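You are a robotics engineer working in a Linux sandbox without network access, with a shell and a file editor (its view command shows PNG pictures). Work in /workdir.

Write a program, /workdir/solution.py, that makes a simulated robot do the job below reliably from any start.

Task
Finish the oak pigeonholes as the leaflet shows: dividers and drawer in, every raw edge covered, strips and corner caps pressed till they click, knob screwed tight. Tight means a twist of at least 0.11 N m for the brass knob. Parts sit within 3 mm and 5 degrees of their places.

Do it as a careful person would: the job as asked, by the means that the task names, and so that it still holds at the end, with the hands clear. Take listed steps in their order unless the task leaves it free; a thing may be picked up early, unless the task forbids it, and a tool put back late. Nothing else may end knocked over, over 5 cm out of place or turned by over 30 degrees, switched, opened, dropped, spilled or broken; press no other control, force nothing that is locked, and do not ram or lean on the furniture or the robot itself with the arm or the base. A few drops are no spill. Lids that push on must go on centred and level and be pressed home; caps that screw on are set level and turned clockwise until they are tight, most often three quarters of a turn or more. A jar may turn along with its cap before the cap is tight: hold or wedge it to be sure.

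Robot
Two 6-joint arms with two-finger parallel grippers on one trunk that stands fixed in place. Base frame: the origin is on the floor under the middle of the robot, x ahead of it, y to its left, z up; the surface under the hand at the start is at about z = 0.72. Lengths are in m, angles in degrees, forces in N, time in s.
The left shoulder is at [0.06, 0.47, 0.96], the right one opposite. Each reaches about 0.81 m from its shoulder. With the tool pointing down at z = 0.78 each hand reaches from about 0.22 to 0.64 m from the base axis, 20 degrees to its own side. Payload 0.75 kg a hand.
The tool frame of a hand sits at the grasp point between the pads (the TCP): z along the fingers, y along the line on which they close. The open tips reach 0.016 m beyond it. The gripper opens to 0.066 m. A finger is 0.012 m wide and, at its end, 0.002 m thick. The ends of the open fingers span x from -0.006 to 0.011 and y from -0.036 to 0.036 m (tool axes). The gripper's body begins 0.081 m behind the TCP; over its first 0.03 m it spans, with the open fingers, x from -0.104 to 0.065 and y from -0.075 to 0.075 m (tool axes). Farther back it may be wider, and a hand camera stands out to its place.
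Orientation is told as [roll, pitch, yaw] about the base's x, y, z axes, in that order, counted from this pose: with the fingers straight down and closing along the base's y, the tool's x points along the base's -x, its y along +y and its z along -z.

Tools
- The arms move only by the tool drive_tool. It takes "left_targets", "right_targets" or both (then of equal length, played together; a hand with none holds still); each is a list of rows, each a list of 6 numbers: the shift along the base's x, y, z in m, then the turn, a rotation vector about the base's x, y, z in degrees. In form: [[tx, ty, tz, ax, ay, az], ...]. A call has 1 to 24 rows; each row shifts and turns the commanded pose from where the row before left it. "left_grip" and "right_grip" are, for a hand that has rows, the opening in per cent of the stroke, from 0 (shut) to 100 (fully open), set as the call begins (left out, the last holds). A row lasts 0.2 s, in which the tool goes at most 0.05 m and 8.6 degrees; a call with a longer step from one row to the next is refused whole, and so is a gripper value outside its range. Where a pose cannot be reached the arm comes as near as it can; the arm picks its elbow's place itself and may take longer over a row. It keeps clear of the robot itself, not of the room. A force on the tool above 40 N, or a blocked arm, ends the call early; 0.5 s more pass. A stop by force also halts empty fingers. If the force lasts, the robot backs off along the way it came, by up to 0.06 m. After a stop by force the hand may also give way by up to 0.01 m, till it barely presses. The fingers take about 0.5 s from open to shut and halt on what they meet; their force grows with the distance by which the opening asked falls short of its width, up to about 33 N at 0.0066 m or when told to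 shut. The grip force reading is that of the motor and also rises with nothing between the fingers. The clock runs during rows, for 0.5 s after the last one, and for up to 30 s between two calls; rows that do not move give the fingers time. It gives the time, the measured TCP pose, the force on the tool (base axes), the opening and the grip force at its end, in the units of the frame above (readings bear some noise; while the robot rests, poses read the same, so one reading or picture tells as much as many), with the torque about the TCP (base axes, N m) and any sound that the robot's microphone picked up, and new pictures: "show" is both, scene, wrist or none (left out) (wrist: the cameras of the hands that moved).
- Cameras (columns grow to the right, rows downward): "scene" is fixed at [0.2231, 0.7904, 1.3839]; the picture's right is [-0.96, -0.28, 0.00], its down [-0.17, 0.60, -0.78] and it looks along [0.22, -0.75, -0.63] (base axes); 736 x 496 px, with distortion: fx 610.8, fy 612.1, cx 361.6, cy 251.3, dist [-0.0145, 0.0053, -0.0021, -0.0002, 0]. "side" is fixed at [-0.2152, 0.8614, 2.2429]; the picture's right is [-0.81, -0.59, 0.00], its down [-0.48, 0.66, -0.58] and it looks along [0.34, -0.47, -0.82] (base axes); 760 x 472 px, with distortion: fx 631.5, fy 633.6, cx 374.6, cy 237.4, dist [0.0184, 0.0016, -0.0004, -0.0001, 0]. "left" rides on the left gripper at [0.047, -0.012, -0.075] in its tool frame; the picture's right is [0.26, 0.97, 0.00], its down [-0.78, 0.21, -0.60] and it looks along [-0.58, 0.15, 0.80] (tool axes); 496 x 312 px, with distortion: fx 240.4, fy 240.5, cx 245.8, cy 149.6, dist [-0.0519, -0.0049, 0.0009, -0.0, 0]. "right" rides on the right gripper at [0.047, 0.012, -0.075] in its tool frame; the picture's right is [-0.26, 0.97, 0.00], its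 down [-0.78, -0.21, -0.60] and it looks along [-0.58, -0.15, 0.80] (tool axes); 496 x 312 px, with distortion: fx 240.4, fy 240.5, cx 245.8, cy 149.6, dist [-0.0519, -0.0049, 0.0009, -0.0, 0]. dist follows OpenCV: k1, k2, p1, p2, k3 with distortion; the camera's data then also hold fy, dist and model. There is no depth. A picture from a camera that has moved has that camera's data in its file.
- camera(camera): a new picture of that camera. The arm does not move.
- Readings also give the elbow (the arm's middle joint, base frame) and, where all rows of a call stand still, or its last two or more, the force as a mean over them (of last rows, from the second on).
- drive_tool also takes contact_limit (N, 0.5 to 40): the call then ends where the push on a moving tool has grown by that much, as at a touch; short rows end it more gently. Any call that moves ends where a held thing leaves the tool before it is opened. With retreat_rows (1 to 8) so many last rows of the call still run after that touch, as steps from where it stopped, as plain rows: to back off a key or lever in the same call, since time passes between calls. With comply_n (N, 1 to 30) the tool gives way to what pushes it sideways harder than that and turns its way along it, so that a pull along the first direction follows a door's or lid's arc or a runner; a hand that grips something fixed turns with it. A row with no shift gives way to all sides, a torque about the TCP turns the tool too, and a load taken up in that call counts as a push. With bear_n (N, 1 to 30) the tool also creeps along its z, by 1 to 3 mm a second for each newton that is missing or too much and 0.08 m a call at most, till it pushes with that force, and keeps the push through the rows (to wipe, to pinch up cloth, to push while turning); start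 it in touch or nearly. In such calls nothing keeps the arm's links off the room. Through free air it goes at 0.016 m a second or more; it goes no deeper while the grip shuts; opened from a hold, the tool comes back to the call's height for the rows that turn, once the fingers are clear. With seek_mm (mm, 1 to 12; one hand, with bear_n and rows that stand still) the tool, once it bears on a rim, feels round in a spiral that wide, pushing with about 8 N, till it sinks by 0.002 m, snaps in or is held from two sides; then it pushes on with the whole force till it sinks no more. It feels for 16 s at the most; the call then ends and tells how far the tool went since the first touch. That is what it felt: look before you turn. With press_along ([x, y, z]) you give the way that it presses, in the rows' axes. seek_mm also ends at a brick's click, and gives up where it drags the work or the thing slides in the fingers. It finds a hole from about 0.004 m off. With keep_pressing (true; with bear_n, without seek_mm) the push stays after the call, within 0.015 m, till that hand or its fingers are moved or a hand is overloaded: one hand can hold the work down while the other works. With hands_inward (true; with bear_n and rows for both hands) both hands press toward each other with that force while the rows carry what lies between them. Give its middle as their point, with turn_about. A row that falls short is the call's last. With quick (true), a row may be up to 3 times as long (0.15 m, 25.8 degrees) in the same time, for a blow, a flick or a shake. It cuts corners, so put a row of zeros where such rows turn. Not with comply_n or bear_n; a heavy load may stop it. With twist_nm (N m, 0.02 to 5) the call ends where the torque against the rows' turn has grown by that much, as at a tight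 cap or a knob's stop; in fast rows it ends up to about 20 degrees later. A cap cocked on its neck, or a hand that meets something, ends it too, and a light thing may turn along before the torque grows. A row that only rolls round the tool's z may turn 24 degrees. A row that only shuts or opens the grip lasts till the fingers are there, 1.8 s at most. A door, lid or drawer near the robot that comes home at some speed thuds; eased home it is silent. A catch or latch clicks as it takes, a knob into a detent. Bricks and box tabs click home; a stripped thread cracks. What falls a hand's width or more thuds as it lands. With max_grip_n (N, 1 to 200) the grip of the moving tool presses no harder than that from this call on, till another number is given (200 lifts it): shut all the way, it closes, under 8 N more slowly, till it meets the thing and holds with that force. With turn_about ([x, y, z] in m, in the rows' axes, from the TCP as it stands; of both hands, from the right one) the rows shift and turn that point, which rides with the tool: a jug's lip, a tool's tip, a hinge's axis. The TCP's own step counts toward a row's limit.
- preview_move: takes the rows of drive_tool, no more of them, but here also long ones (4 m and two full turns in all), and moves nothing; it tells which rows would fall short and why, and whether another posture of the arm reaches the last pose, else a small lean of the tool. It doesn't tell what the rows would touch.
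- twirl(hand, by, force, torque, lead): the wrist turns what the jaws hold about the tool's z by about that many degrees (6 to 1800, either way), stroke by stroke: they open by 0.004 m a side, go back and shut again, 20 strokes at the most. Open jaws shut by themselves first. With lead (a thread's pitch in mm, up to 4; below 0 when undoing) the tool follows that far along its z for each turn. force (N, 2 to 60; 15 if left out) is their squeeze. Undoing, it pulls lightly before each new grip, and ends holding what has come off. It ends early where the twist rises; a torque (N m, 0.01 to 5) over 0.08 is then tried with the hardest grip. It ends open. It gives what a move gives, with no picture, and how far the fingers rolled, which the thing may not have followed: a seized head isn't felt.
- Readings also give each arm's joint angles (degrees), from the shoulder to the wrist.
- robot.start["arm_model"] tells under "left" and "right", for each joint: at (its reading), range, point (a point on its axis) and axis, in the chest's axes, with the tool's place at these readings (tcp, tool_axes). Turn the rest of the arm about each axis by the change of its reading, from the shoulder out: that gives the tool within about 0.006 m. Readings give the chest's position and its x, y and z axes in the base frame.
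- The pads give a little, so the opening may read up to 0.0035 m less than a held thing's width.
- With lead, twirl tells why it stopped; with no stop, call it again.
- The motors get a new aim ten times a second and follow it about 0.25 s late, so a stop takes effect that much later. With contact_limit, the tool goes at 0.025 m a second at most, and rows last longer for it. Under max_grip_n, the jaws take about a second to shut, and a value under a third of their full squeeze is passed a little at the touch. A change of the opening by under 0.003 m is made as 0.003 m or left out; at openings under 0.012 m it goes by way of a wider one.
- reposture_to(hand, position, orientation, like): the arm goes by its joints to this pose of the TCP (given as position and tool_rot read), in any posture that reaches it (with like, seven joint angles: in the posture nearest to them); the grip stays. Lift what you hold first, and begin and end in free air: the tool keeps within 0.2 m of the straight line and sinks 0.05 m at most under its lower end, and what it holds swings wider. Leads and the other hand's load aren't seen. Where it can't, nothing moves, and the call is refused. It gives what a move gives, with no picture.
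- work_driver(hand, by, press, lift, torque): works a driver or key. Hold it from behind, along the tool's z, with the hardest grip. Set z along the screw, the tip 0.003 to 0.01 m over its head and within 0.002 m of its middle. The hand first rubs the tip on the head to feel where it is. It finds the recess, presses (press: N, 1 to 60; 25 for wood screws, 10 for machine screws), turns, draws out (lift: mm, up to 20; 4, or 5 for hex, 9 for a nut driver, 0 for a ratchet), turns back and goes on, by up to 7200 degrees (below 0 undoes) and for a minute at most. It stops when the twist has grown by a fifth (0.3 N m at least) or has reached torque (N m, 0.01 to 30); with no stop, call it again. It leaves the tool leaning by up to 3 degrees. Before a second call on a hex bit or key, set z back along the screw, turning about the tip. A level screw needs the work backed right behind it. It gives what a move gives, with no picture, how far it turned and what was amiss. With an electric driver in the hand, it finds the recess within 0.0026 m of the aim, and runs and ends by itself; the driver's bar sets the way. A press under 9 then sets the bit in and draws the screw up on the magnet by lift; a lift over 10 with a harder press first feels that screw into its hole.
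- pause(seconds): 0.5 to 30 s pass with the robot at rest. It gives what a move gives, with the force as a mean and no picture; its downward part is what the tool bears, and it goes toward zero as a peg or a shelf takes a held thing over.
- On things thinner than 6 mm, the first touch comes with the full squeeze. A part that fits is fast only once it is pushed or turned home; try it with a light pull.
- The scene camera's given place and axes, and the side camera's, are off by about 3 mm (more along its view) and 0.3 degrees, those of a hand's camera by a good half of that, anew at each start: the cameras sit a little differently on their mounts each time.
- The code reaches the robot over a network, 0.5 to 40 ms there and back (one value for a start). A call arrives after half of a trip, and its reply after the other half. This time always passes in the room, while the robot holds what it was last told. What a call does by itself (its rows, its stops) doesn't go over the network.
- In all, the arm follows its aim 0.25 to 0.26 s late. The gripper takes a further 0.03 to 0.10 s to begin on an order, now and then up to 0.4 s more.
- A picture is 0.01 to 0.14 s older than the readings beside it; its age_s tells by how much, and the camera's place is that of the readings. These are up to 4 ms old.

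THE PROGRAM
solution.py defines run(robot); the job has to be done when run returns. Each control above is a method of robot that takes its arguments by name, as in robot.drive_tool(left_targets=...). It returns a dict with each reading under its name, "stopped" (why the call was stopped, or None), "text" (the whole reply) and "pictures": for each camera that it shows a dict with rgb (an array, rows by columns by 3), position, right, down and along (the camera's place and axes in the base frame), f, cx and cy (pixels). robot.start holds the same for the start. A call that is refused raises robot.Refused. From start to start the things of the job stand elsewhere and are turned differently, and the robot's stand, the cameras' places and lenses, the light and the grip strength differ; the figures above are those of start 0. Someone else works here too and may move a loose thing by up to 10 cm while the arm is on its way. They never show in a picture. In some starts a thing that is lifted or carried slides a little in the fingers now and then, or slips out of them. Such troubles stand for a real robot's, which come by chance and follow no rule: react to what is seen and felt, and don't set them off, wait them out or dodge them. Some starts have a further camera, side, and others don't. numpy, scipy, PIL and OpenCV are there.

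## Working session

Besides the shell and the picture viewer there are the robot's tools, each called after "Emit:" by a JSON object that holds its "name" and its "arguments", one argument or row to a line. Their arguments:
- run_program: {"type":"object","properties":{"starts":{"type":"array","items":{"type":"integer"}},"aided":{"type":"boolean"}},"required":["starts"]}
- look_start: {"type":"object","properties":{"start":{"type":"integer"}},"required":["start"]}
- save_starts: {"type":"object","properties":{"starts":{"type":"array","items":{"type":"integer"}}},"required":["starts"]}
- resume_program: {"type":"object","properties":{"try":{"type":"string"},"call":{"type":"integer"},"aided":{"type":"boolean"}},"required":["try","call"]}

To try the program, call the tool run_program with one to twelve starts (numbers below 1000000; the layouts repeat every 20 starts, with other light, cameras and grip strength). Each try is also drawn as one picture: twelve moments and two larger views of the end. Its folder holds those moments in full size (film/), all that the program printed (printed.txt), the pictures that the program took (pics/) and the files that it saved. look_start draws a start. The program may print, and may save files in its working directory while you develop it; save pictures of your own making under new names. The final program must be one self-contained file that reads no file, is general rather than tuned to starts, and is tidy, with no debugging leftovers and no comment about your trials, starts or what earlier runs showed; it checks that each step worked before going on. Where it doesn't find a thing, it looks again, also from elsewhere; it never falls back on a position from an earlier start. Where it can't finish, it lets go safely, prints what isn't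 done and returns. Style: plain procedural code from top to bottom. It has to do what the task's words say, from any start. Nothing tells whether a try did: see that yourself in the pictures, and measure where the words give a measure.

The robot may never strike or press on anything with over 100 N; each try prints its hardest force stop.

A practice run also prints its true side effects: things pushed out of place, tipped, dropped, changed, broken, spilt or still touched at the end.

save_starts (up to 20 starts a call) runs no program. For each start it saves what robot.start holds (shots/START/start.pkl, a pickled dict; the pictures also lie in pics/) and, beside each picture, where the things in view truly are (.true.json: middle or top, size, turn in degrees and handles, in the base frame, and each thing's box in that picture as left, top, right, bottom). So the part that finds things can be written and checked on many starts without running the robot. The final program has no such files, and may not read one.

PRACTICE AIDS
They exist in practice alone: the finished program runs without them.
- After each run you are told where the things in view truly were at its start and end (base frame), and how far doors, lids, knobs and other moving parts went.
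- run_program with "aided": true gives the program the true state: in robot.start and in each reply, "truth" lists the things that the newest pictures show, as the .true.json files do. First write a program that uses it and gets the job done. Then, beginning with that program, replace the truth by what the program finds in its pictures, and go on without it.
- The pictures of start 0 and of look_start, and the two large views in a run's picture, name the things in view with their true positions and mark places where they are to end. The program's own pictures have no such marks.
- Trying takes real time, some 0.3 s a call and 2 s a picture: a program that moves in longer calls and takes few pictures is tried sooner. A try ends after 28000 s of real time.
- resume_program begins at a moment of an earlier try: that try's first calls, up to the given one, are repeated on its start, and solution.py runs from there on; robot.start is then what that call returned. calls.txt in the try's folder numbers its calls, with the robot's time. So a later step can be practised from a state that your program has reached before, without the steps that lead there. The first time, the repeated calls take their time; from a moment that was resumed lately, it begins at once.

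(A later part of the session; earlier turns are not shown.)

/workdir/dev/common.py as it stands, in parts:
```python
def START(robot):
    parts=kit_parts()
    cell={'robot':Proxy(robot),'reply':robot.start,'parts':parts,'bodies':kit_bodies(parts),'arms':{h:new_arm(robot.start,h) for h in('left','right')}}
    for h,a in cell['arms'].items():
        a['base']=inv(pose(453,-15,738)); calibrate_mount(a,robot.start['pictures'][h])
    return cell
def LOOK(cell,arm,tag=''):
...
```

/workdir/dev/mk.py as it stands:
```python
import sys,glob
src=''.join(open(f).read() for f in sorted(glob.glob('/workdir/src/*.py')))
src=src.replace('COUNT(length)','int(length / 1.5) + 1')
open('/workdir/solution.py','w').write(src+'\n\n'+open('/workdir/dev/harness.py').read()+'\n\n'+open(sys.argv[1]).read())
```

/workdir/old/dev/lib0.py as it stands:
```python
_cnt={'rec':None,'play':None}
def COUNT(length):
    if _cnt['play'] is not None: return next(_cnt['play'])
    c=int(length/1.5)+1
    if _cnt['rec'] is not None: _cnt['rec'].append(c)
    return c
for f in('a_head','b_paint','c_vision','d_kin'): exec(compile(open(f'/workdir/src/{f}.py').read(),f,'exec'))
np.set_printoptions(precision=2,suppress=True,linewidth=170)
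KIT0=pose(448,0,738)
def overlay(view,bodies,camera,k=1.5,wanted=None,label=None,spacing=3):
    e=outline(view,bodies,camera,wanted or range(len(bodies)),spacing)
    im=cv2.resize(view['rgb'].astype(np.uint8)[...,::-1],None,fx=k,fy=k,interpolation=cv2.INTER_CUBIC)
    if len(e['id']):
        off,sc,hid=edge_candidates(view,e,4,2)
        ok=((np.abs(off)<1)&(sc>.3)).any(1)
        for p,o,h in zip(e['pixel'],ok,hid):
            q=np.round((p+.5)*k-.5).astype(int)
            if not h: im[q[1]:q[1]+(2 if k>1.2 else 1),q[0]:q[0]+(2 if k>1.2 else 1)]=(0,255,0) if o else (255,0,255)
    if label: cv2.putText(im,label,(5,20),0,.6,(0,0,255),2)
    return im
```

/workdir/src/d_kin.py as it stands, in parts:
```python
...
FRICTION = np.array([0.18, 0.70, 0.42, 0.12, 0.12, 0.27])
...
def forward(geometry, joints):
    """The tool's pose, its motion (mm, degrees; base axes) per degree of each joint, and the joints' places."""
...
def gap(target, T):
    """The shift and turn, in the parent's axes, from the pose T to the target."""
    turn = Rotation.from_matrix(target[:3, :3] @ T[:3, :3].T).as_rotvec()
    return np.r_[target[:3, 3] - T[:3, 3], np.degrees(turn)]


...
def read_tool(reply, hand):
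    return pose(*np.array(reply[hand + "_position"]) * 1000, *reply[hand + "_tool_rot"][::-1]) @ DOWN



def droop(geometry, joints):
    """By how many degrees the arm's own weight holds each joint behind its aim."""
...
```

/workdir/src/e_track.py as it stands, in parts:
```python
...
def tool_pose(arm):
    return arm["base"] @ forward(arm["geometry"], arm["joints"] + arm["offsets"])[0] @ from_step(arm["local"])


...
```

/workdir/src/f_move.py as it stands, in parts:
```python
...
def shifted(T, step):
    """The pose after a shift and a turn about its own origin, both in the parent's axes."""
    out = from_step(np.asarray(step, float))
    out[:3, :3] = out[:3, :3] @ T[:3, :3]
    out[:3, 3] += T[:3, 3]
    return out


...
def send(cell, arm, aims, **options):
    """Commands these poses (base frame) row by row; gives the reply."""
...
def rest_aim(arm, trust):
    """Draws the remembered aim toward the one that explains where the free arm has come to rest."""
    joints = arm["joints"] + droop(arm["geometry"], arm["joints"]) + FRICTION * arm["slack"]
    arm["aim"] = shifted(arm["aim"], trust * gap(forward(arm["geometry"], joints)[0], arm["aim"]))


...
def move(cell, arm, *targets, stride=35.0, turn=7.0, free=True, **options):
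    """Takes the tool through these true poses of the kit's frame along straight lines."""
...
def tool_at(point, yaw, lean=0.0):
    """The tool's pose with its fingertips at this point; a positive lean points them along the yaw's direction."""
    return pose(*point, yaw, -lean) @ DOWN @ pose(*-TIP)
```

View /workdir/tmp/m.png

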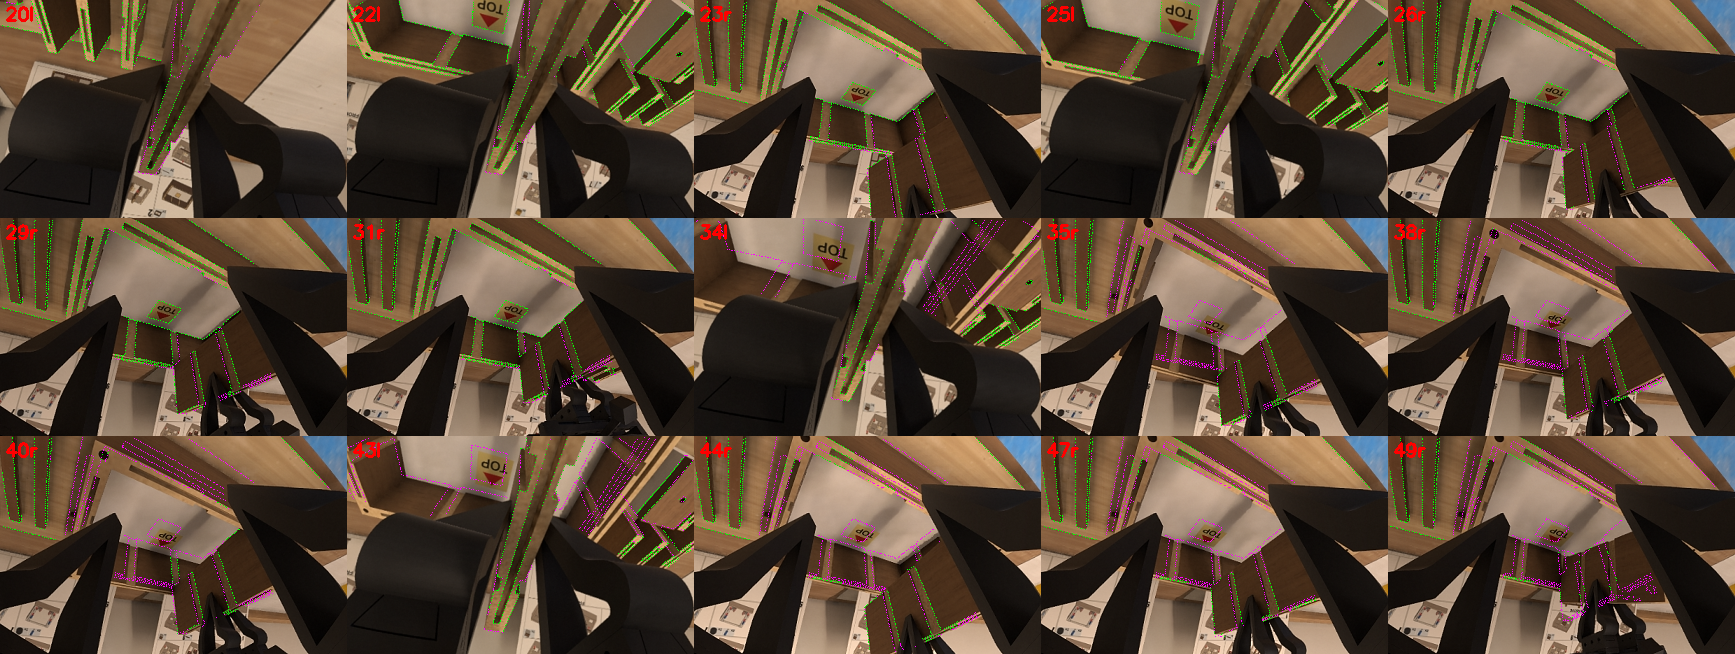

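```bash
cd /workdir
cat > tmp/e3.py <<'E'
exec(open('/workdir/dev/common.py').read())
def run(robot):
    cell=START(robot); L,R=cell['arms']['left'],cell['arms']['right']
    move(cell,R,tool_at((-80,-260,200),0)); LOOK(cell,R)
    move(cell,L,tool_at((-80,300,200),0)); LOOK(cell,L)
    out=[]; rng=np.random.default_rng(0)
    for A,p,yaw,lean in((L,(-102,100,90),0,0),(R,(-102,-100,90),0,0),(R,(102,-100,90),45,20)):
        T=tool_at(p,yaw,lean); h=A['hand']
        move(cell,A,shifted(T,[0,0,60,0,0,0])); LOOK(cell,A)
        move(cell,A,shifted(T,[0,0,20,0,0,0]),grip=10)
        move(cell,A,shifted(T,[0,0,-3,0,0,0]),stride=5,free=False)
        q0=A['joints'].copy(); G=A['geometry']; sl=A['slack'].copy()
        def go(F,dq=np.zeros(6),pic=False):
            J=forward(G,q0)[1]; tau=J[:3].T@np.array(F)*180/np.pi/1000
            qa=q0+droop(G,q0)+FRICTION*sl+np.array([.15,.15,.12,.35,.35,.35])*tau+dq
            r=send(cell,A,[forward(G,qa)[0]]*4)
            q=A['joints']; J=forward(G,q)[1]
            t=J[:3].T@np.array(r[h+'_mean force'])*180/np.pi/1000+J[3:].T@np.array(r[h+'_ft_torque'])
            print(F,dq,'lag',qa-q-droop(G,q),'tau',-t,r[h+'_mean force'],gap(tool_pose(A),T))
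            out.append((h,qa,q.copy(),t,r[h+'_mean force']))
            if pic: LOOK(cell,A)
        for f in(0,4,8,12,16,20,24): go([0,0,-f],pic=f in(0,24))
        for j in(0,3,4,5):
            for a in(1,-1): go([0,0,-24],np.eye(6)[j]*a*(.8 if j==0 else 1.5))
        for f in(24,16,8,0): go([0,0,-f])
        move(cell,A,shifted(T,[0,0,40,0,0,0]),stride=10)
        # contact stop test
        r=send(cell,A,[shifted(A['aim'],[0,0,-60,0,0,0])],contact_limit=8); print('stop at',gap(tool_pose(A),T))
        M=read_tool(r,h); A['aim']=M
        r=send(cell,A,[M]*3); print('after still',gap(tool_pose(A),T),r[h+'_mean force'])
        r=send(cell,A,[shifted(M,[0,0,50,0,0,0])]*3); print('after 50 up',gap(read_tool(r,h),M),'model',gap(forward(G,A['joints']+droop(G,A['joints']))[0],A['aim']))
        A['slack']=np.zeros(6); rest_aim(A,1)
        move(cell,A,tool_at((-80,260*(1 if h=='left' else -1),200),0),grip=66)
    pickle.dump(out,open('stiff.pkl','wb'))
E
python3 dev/mk.py tmp/e3.py
```

```text
(no output)
```

Emit:
{"name": "run_program", "arguments": {
  "starts": [3]
}}

```text
start 3: the program ran to its end; ended at 136 s after 94 calls; force stops 0; side effects: none; picture: runs/010_start3/film.png
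truly, at the start (base frame, m): upright divider middle [0.503, 0.375, 0.768], turned -90.0 degrees; upright divider middle [0.503, 0.325, 0.768], turned -90.0 degrees; short divider middle [0.558, 0.275, 0.768], turned 0.0 degrees; short divider middle [0.448, 0.275, 0.768], turned 0.0 degrees; short divider middle [0.558, 0.225, 0.768], turned 0.0 degrees; little drawer middle [0.443, 0.21, 0.784], turned 0.0 degrees; corner cap middle [0.338, 0.375, 0.739], turned -90.0 degrees; corner cap middle [0.338, 0.333, 0.739], turned -90.0 degrees; corner cap middle [0.338, 0.291, 0.739], turned -90.0 degrees; corner cap middle [0.338, 0.249, 0.739], turned -90.0 degrees; long edge strip middle [0.448, -0.22, 0.747], turned 0.0 degrees; medium edge strip middle [0.398, -0.298, 0.747], turned -90.0 degrees; medium edge strip middle [0.398, -0.376, 0.747], turned -90.0 degrees; long edge strip middle [0.448, -0.259, 0.747], turned 0.0 degrees; medium edge strip middle [0.398, -0.337, 0.747], turned -90.0 degrees; medium edge strip middle [0.398, -0.415, 0.747], turned -90.0 degrees
truly, at the end (base frame, m): upright divider middle [0.503, 0.375, 0.768], turned -90.0 degrees; upright divider middle [0.503, 0.325, 0.768], turned -90.0 degrees; short divider middle [0.558, 0.275, 0.768], turned 0.0 degrees; short divider middle [0.448, 0.275, 0.768], turned 0.0 degrees; short divider middle [0.558, 0.225, 0.768], turned 0.0 degrees; little drawer middle [0.443, 0.21, 0.784], turned 0.0 degrees; corner cap middle [0.338, 0.375, 0.739], turned -90.0 degrees; corner cap middle [0.338, 0.333, 0.739], turned -90.0 degrees; corner cap middle [0.338, 0.291, 0.739], turned -90.0 degrees; corner cap middle [0.338, 0.249, 0.739], turned -90.0 degrees; long edge strip middle [0.448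, -0.22, 0.747], turned 0.0 degrees; medium edge strip middle [0.398, -0.298, 0.747], turned -90.0 degrees; medium edge strip middle [0.398, -0.376, 0.747], turned -90.0 degrees; long edge strip middle [0.448, -0.259, 0.747], turned 0.0 degrees; medium edge strip middle [0.398, -0.337, 0.747], turned -90.0 degrees; medium edge strip middle [0.398, -0.415, 0.747], turned -90.0 degrees
 247
[0, 0, -24] [0.8 0.  0.  0.  0.  0. ] lag [ 0.68  2.71  1.74 -0.15  0.24 -0.17] tau [ 0.73 10.36  4.99 -0.02  0.4  -0.05] [-3.23, -3.78, 17.93] [ 1.01  0.94  2.35  0.36 -0.29 -0.06]
[0, 0, -24] [-0.8 -0.  -0.  -0.  -0.  -0. ] lag [-0.79  2.82  1.5  -0.57  0.51  0.04] tau [-0.79 12.27  6.89 -0.34  1.09  0.04] [-1.34, 0.52, 20.71] [ 1.12  0.66  2.35  0.7  -0.23 -0.15]
[0, 0, -24] [0.  0.  0.  1.5 0.  0. ] lag [ 0.28  2.76  1.59 -0.12  0.37 -0.05] tau [ 0.51 10.58  5.67  0.04  0.81  0.  ] [-1.24, -1.85, 17.96] [ 1.22  0.65  2.4   1.48  0.44 -0.85]
[0, 0, -24] [-0.  -0.  -0.  -1.5 -0.  -0. ] lag [-0.31  2.8   1.58 -0.91  0.47 -0.08] tau [-0.78 12.39  6.74 -0.52  0.96 -0.12] [-2.29, 0.02, 21.06] [ 1.07  0.98  2.36 -0.14 -0.84  0.45]
[0, 0, -24] [0.  0.  0.  0.  1.5 0. ] lag [-0.12  2.63  2.   -0.09  1.38  0.07] tau [-0.22  9.95  6.42 -0.14  1.8   0.04] [1.7, 1.66, 15.47] [ 1.05  0.85  2.52  0.17 -0.22  0.22]
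[0, 0, -24] [-0.  -0.  -0.  -0.  -1.5 -0. ] lag [-0.06  2.78  1.48 -0.15 -0.45 -0.04] tau [-0.13 12.72  5.99 -0.09  0.18  0.01] [-4.84, -3.22, 22.62] [ 2.7   1.23  2.44  0.68 -0.84 -0.05]
[0, 0, -24] [0.  0.  0.  0.  0.  1.5] lag [-0.06  2.58  1.99 -0.14  0.4   0.16] tau [-0.26 10.34  5.39 -0.1   0.76  0.08] [-2.71, -1.55, 17.4] [ 2.7   1.25  2.57  0.8  -0.23 -1.22]
[0, 0, -24] [-0.  -0.  -0.  -0.  -0.  -1.5] lag [-0.01  2.67  1.76 -0.4   0.67 -0.31] tau [-0.03 11.59  7.4  -0.26  1.8  -0.09] [2.45, 1.98, 18.66] [ 2.62  1.35  2.55  0.45 -0.84  1.  ]
[0, 0, -24] [0. 0. 0. 0. 0. 0.] lag [-0.01  2.72  1.65 -0.34  0.82  0.5 ] tau [ 0.01 11.93  7.71 -0.08  1.94  0.11] [3.07, 1.97, 19.09] [ 2.73  1.25  2.53  0.63 -0.77  0.36]
[0, 0, -16] [0. 0. 0. 0. 0. 0.] lag [-0.02  1.95  1.44 -0.31  0.42  0.31] tau [-0.33  8.26  5.21 -0.18  1.26  0.06] [1.3, 1.44, 13.28] [ 2.63  1.25  2.64  0.61 -0.63  0.2 ]
[0, 0, -8] [0. 0. 0. 0. 0. 0.] lag [-0.06  1.36  0.78 -0.22  0.6   0.22] tau [-0.05  6.54  4.65 -0.02  1.38  0.07] [3.25, 2.32, 10.14] [ 2.54  1.34  2.71  0.69 -0.84  0.16]
[0, 0, 0] [0. 0. 0. 0. 0. 0.] lag [-0.08  0.61  0.58 -0.02  0.1  -0.11] tau [-0.18  2.14  1.22 -0.03  0.22  0.03] [-0.28, 0.13, 3.55] [ 2.34  1.04  2.91  0.53 -0.7  -0.04]
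   90 move right [-0.36 -0.19 -3.56  0.01  0.2  -0.12] None
stop at [ 5.31  2.49  2.62  1.32 -1.73 -0.76]
after still [ 5.42  2.58  2.61  1.4  -1.8  -0.76] [-0.76, -0.84, 6.23]
after 50 up [-5.3  -2.5  24.5  -1.43  1.98  0.49] model [-1.46  0.37 -7.05 -0.2   0.32  0.45]
   94 move right [ 1.38  2.16 11.01 -0.02 -1.33  0.01] None
```

```bash
cd /workdir; head -75 runs/010*/printed.txt
```

```text
   1 move right [-1.3  0.6 -1.4 -0.2 -0.1  0.2] None
   2 hand right [-0.33  3.34  0.22  1.91 -1.12  1.14] 0.83 526
   3 move left [ 0.7  0.  -1.8  0.2  0.3  0.2] None
   4 hand left [-1.52  0.54 -1.48  0.5  -0.26 -1.48] 0.97 675
   5 move left [-0.14  0.4  -0.53 -0.14 -0.2  -0.2 ] None
   6 hand left [-0.19 -0.12 -0.62  0.01 -0.17 -0.15] 0.91 935
   7 move left [ 0.65 -0.31  1.54 -0.02 -0.22 -0.  ] None
   8 move left [ 0.18  0.32  3.22  0.1  -0.14  0.04] None
[0, 0, 0] [0. 0. 0. 0. 0. 0.] lag [-0.15  0.66  0.49  0.03 -0.21 -0.2 ] tau [-0.2   3.74  2.59 -0.03  0.32  0.  ] [0.97, -1.91, 7.39] [ 0.18  0.32  0.23  0.1  -0.04  0.04]
   10 hand left [-0.35 -0.11 -0.22  0.04 -0.11 -0.09] 0.91 517
[0, 0, -4] [0. 0. 0. 0. 0. 0.] lag [-0.17  1.    0.52  0.13 -0.11 -0.26] tau [-0.03  3.57  1.99  0.01  0.03  0.02] [-0.01, -0.03, 7.29] [ 0.06 -0.16  0.31 -0.04 -0.15  0.05]
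[0, 0, -8] [0. 0. 0. 0. 0. 0.] lag [-0.11  1.22  0.79 -0.04 -0.3  -0.12] tau [ 0.12  4.03  1.86  0.05 -0.24 -0.04] [-0.76, 1.24, 8.53] [ 0.06 -0.16  0.31 -0.03  0.05  0.05]
[0, 0, -12] [0. 0. 0. 0. 0. 0.] lag [-0.07  1.55  0.85 -0.11 -0.2  -0.15] tau [-0.1   6.55  3.95  0.07  0.16 -0.04] [0.67, -1.33, 13.39] [ 0.17 -0.16  0.32 -0.13  0.05  0.15]
[0, 0, -16] [0. 0. 0. 0. 0. 0.] lag [-0.07  1.85  0.95 -0.1  -0.19 -0.15] tau [ 0.05  6.79  3.59  0.12 -0.16 -0.  ] [-0.25, 0.48, 14.21] [ 0.17 -0.06  0.32 -0.13  0.05  0.15]
[0, 0, -20] [0. 0. 0. 0. 0. 0.] lag [-0.02  2.09  1.17 -0.18 -0.29 -0.06] tau [ 0.06  7.91  3.71  0.03 -0.48 -0.05] [-1.52, 1.99, 16.82] [ 0.27 -0.06  0.32 -0.13  0.15  0.15]
[0, 0, -24] [0. 0. 0. 0. 0. 0.] lag [-0.06  2.42  1.23 -0.09 -0.2  -0.14] tau [ 0.02  9.    4.64  0.05 -0.22 -0.04] [-0.86, 1.05, 18.75] [ 0.27 -0.05  0.32 -0.13  0.05  0.15]
   17 hand left [ 0.02 -0.14 -0.13  0.01 -0.08  0.05] 0.91 507
[0, 0, -24] [0.8 0.  0.  0.  0.  0. ] lag [ 0.69  2.32  1.4   0.05 -0.44 -0.15] tau [ 0.77  8.85  4.17  0.16 -0.46 -0.12] [-0.71, 3.09, 18.64] [ 0.1  -0.19  0.32  0.05  0.04 -0.04]
[0, 0, -24] [-0.8 -0.  -0.  -0.  -0.  -0. ] lag [-0.89  2.47  1.16 -0.   -0.12 -0.11] tau [-0.51  9.5   5.42 -0.03  0.12  0.07] [-0.32, -1.08, 19.42] [ 0.11 -0.18  0.43 -0.15 -0.05 -0.03]
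[0, 0, -24] [0.  0.  0.  1.5 0.  0. ] lag [ 0.38  2.5   1.1   0.31 -0.03  0.19] tau [ 0.77  9.35  5.32  0.44 -0.03  0.03] [1.87, 0.3, 19.46] [ 0.37  0.01  0.38 -0.84  0.75  0.66]
[0, 0, -24] [-0.  -0.  -0.  -1.5 -0.  -0. ] lag [-0.33  2.46  1.17 -0.87 -0.17  0.07] tau [-0.57  9.36  4.68 -0.42 -0.36 -0.04] [-2.17, 0.72, 19.7] [-0.01 -0.06  0.41  0.25 -0.47 -0.73]
[0, 0, -24] [0.  0.  0.  0.  1.5 0. ] lag [-0.04  2.41  1.31 -0.04  1.01  0.06] tau [ 0.2   8.18  5.62  0.08  1.01 -0.03] [2.51, -2.63, 15.36] [ 0.01  0.44  0.63  0.06  0.14 -0.14]
[0, 0, -24] [-0.  -0.  -0.  -0.  -1.5 -0. ] lag [-0.02  2.3   1.5  -0.11 -2.    0.11] tau [ 0.04 10.45  3.83  0.01 -1.67  0.05] [-4.0, 5.4, 23.77] [ 0.52 -0.26  0.64 -0.04  0.14 -0.14]
[0, 0, -24] [0.  0.  0.  0.  0.  1.5] lag [-0.02  2.39  1.37 -0.1  -0.33  0.61] tau [ 0.    9.87  5.58  0.14 -0.05  0.06] [0.58, -0.54, 20.53] [ 0.53 -0.25  0.74 -0.13  0.06  0.87]
[0, 0, -24] [-0.  -0.  -0.  -0.  -0.  -1.5] lag [-0.07  2.4   1.35 -0.01 -0.36 -0.58] tau [ 0.03  9.78  4.88 -0.09 -0.41 -0.18] [-1.43, 1.33, 20.62] [ 0.32 -0.14  0.74 -0.04  0.02 -1.03]
[0, 0, -24] [0. 0. 0. 0. 0. 0.] lag [-0.07  2.39  1.37 -0.02 -0.38  0.32] tau [-0.16  9.37  4.54  0.08 -0.47  0.11] [-1.58, 1.87, 19.82] [ 0.33 -0.14  0.74 -0.03  0.03 -0.43]
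[0, 0, -16] [0. 0. 0. 0. 0. 0.] lag [-0.04  1.76  1.21 -0.11 -0.48  0.39] tau [ 0.13  7.79  4.03  0.18 -0.26  0.07] [-0.21, 0.94, 16.4] [ 0.33 -0.24  0.74 -0.03  0.13 -0.43]
[0, 0, -8] [0. 0. 0. 0. 0. 0.] lag [-0.09  1.21  0.9  -0.04 -0.39 -0.09] tau [-0.02  6.07  3.35 -0.01 -0.07 -0.05] [-0.02, -0.22, 12.65] [ 0.23 -0.34  0.74 -0.03  0.04 -0.03]
[0, 0, 0] [0. 0. 0. 0. 0. 0.] lag [-0.06  0.6   0.69 -0.14 -0.47 -0.03] tau [ 0.07  2.93  1.23  0.1  -0.26  0.01] [-0.82, 1.32, 6.28] [ 0.13 -0.34  0.75 -0.02  0.14 -0.03]
   30 move left [-0.06  0.55 -1.51  0.37  0.17  0.2 ] None
  * 31 drive_tool ["stopped in row 2 (left hand): the force on the tool changed by as much as was asked; the commanded pose now lies on the row's line, as far along as the tool got"]
stop at [ 3.7  -4.05  1.02 -1.31 -1.25  0.19]
after still [ 3.7  -4.05  1.02 -1.31 -1.25  0.19] [0.56, -0.34, 0.54]
after 50 up [-1.2   1.5  39.6   1.01  0.79  0.12] model [ 1.37 -1.46  2.11 -0.27 -0.28  0.1 ]
   34 move left [ 1.32 -1.49  9.85 -0.9  -0.53 -0.23] None
   35 move right [-2.64  0.5  -2.29 -0.05  0.65 -0.1 ] None
   36 hand right [-0.11  2.36 -0.71  0.27  0.03  0.09] 0.96 1295
   37 move right [ 2.04 -0.11  0.49 -0.08  0.01 -0.17] None
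   38 move right [ 1.22 -0.39  2.78 -0.1  -0.22 -0.22] None
[0, 0, 0] [0. 0. 0. 0. 0. 0.] lag [ 0.11  0.71  0.42  0.04 -0.14  0.21] tau [-0.08  3.44  1.43 -0.03 -0.36  0.07] [-1.16, -1.39, 7.95] [ 1.12 -0.41 -0.13 -0.2  -0.33 -0.13]
   40 hand right [ 0.11  0.16 -0.23  0.03  0.04  0.02] 0.93 754
[0, 0, -4] [0. 0. 0. 0. 0. 0.] lag [ 0.1   0.98  0.56  0.05 -0.15  0.21] tau [ 0.07  5.17  3.08 -0.03  0.05  0.03] [0.6, 0.39, 11.29] [ 1.11 -0.13  0.13 -0.15 -0.32 -0.12]
[0, 0, -8] [0. 0. 0. 0. 0. 0.] lag [ 0.08  1.28  0.64  0.15 -0.05  0.13] tau [ 0.11  6.31  3.6   0.02 -0.02  0.04] [0.4, -0.03, 13.85] [ 1.22 -0.14  0.12 -0.15 -0.42 -0.13]
[0, 0, -12] [0. 0. 0. 0. 0. 0.] lag [0.1  1.61 0.67 0.08 0.07 0.19] tau [ 0.07  6.18  3.51 -0.05 -0.01  0.02] [0.23, -0.02, 13.53] [ 1.12 -0.14  0.11 -0.05 -0.42 -0.12]
[0, 0, -16] [0. 0. 0. 0. 0. 0.] lag [0.1  1.88 0.8  0.09 0.09 0.19] tau [ 0.24  7.42  3.57  0.14 -0.38  0.1 ] [-0.91, -2.27, 16.59] [ 1.12 -0.14  0.01 -0.05 -0.42 -0.12]
[0, 0, -20] [0. 0. 0. 0. 0. 0.] lag [0.1  2.16 0.92 0.1  0.1  0.19] tau [ 0.15  8.4   4.36  0.01 -0.21  0.04] [-0.62, -1.42, 18.51] [ 1.12 -0.14  0.01 -0.05 -0.42 -0.12]
[0, 0, -24] [0. 0. 0. 0. 0. 0.] lag [0.11 2.43 1.07 0.1  0.1  0.2 ] tau [ 0.13  9.72  5.62 -0.03  0.04 -0.  ] [0.56, 0.23, 21.21] [ 1.21 -0.14  0.   -0.05 -0.42 -0.12]
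   47 hand right [ 0.02 -0.13 -0.26 -0.08 -0.03 -0.06] 0.94 761
[0, 0, -24] [0.8 0.  0.  0.  0.  0. ] lag [ 0.79  2.45  1.02  0.37  0.17 -0.05] tau [ 0.89  9.85  5.35  0.3  -0.17  0.08] [1.16, -1.89, 21.72] [ 0.96 -0.06  0.17 -0.23 -0.68 -0.1 ]
[0, 0, -24] [-0.8 -0.  -0.  -0.  -0.  -0. ] lag [-0.67  2.38  1.15  0.1  -0.09 -0.07] tau [-0.46  9.09  4.61 -0.24 -0.38  0.02] [-1.89, -0.81, 20.33] [ 1.04 -0.43  0.19 -0.24 -0.38 -0.39]
[0, 0, -24] [0.  0.  0.  1.5 0.  0. ] lag [ 0.3   2.34  1.21  1.1  -0.07 -0.05] tau [ 0.58  9.68  5.55  0.47 -0.06  0.1 ] [1.47, -0.48, 21.29] [ 1.14 -0.09  0.1   0.05 -0.07 -0.78]
[0, 0, -24] [-0.  -0.  -0.  -1.5 -0.  -0. ] lag [-0.26  2.34  1.24 -0.5  -0.12 -0.13] tau [-0.51  8.81  4.08 -0.45 -0.58 -0.13] [-3.15, -1.69, 19.89] [ 0.98  0.09  0.23 -0.71 -1.    0.38]
[0, 0, -24] [0.  0.  0.  0.  1.5 0. ] lag [ 0.01  2.34  1.25  0.33  1.27 -0.01] tau [ 0.33  8.57  6.56  0.08  1.33 -0.07] [4.14, 4.11, 16.79] [ 0.85 -0.25  0.26 -0.43 -0.49 -0.1 ]
[0, 0, -24] [-0.  -0.  -0.  -0.  -1.5 -0. ] lag [ 0.05  2.4   1.11  0.2  -1.36 -0.01] tau [ 0.3  10.88  4.3   0.17 -1.49  0.1 ] [-3.24, -5.27, 25.86] [ 1.16  0.25  0.14 -0.13 -0.58 -0.2 ]
[0, 0, -24] [0.  0.  0.  0.  0.  1.5] lag [0.03 2.42 1.08 0.25 0.11 0.05] tau [ 0.07 10.19  5.39  0.02 -0.28  0.1 ] [-0.5, -1.18, 22.61] [ 0.96  0.04  0.13 -0.18 -0.58 -1.6 ]
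[0, 0, -24] [-0.  -0.  -0.  -0.  -0.  -1.5] lag [ 0.08  2.36  1.19  0.14  0.01 -0.15] tau [ 0.39  8.8   4.62 -0.03 -0.19 -0.14] [-0.44, -1.4, 19.32] [ 1.16  0.15  0.12 -0.18 -0.48  1.1 ]
[0, 0, -24] [0. 0. 0. 0. 0. 0.] lag [ 0.07  2.35  1.22  0.17 -0.03  0.53] tau [ 0.12 10.    5.66  0.02 -0.    0.06] [0.35, -0.2, 21.8] [ 1.16  0.15  0.12 -0.21 -0.48  0.31]
[0, 0, -16] [0. 0. 0. 0. 0. 0.] lag [ 0.06  1.79  0.96  0.16 -0.05  0.21] tau [ 0.31  7.64  4.11  0.14 -0.19  0.05] [0.21, -0.97, 16.93] [ 1.06  0.15  0.11 -0.22 -0.48  0.01]
[0, 0, -8] [0. 0. 0. 0. 0. 0.] lag [0.08 1.28 0.66 0.08 0.02 0.17] tau [ 0.4   5.45  2.92  0.14 -0.12 -0.  ] [0.31, -0.98, 12.01] [ 1.06  0.25  0.21 -0.12 -0.48 -0.09]
[0, 0, 0] [0. 0. 0. 0. 0. 0.] lag [ 0.04  0.69  0.46  0.13 -0.09  0.2 ] tau [ 0.04  3.56  1.91 -0.01 -0.08  0.04] [-0.09, -0.37, 7.86] [ 0.96  0.25  0.21 -0.22 -0.49  0.01]
   60 move right [-0.95  0.36 -1.16  0.02 -0.14  0.31] None
  * 61 drive_tool ["stopped in row 2 (right hand): the force on the tool changed by as much as was asked; the commanded pose now lies on the row's line, as far along as the tool got"]
stop at [ 2.54  3.6   0.71  1.51 -1.36  0.23]
after still [ 2.23  3.31  0.72  1.41 -1.26  0.23] [-1.47, -1.7, -0.19]
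after 50 up [-2.   -1.4  39.6  -0.93  0.77 -0.15] model [ 0.76  1.9   1.29  0.38 -0.31 -0.13]
   64 move right [ 2.64  2.66  8.59  0.97 -0.6   0.12] None
   65 move right [-0.98 -0.45  2.06  0.07 -0.2  -0.02] None
   66 hand right [-0.28  0.51 -0.78  0.03 -0.01 -0.05] 0.88 277
   67 move right [ 0.62  1.29  1.06  0.17 -0.12  0.27] None
   68 move right [ 1.25  0.83  5.51  0.31 -0.4  -0.02] None
[0, 0, 0] [0. 0. 0. 0. 0. 0.] lag [-0.12  0.72  0.36 -0.15 -0.03 -0.13] tau [-0.18  3.64  1.89 -0.05  0.14 -0.01] [-0.73, -0.13, 6.45] [ 1.25  0.94  2.51  0.51 -0.34 -0.05]
   70 hand right [ 0.26 -0.39 -0.24 -0.12 -0.13 -0.02] 0.86 246
[0, 0, -4] [0. 0. 0. 0. 0. 0.] lag [-0.1   1.13  0.39 -0.21  0.26 -0.08] tau [-0.21  5.43  3.14 -0.19  0.5  -0.08] [-0.01, 0.56, 9.24] [ 1.06  0.74  2.34  0.61 -0.51 -0.12]
[0, 0, -8] [0. 0. 0. 0. 0. 0.] lag [-0.04  1.51  0.56 -0.46  0.31  0.04] tau [-0.19  5.29  2.51 -0.1   0.19 -0.02] [-2.42, -1.3, 9.15] [ 0.96  0.66  2.45  0.74 -0.38 -0.15]
[0, 0, -12] [0. 0. 0. 0. 0. 0.] lag [-0.07  1.87  0.73 -0.32  0.45 -0.08] tau [-0.13  6.31  3.18 -0.23  0.3  -0.09] [-1.92, -1.0, 10.94] [ 1.06  0.65  2.34  0.68 -0.44 -0.18]
```

```bash
cd /workdir; ls; wc -l src/*.py dev/*.py tmp/*.py
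```

```text
dev
old
pics
runs
shots
solution.py
src
start0
tmp
   61 src/a_head.py
   51 src/b_paint.py
  106 src/b_shapes.py
  221 src/c_vision.py
   69 src/d_kin.py
  134 src/e_track.py
   91 src/f_move.py
   34 dev/ba.py
   25 dev/base.py
   30 dev/common.py
   38 dev/harness.py
   45 dev/kitp.py
   32 dev/lib0.py
    4 dev/mk.py
   12 dev/mont.py
   22 dev/view.py
   28 tmp/a.py
   16 tmp/b.py
   26 tmp/c.py
   18 tmp/d.py
   16 tmp/e.py
   33 tmp/e1.py
   26 tmp/e2.py
   34 tmp/e3.py
   25 tmp/reach.py
 1197 total
```

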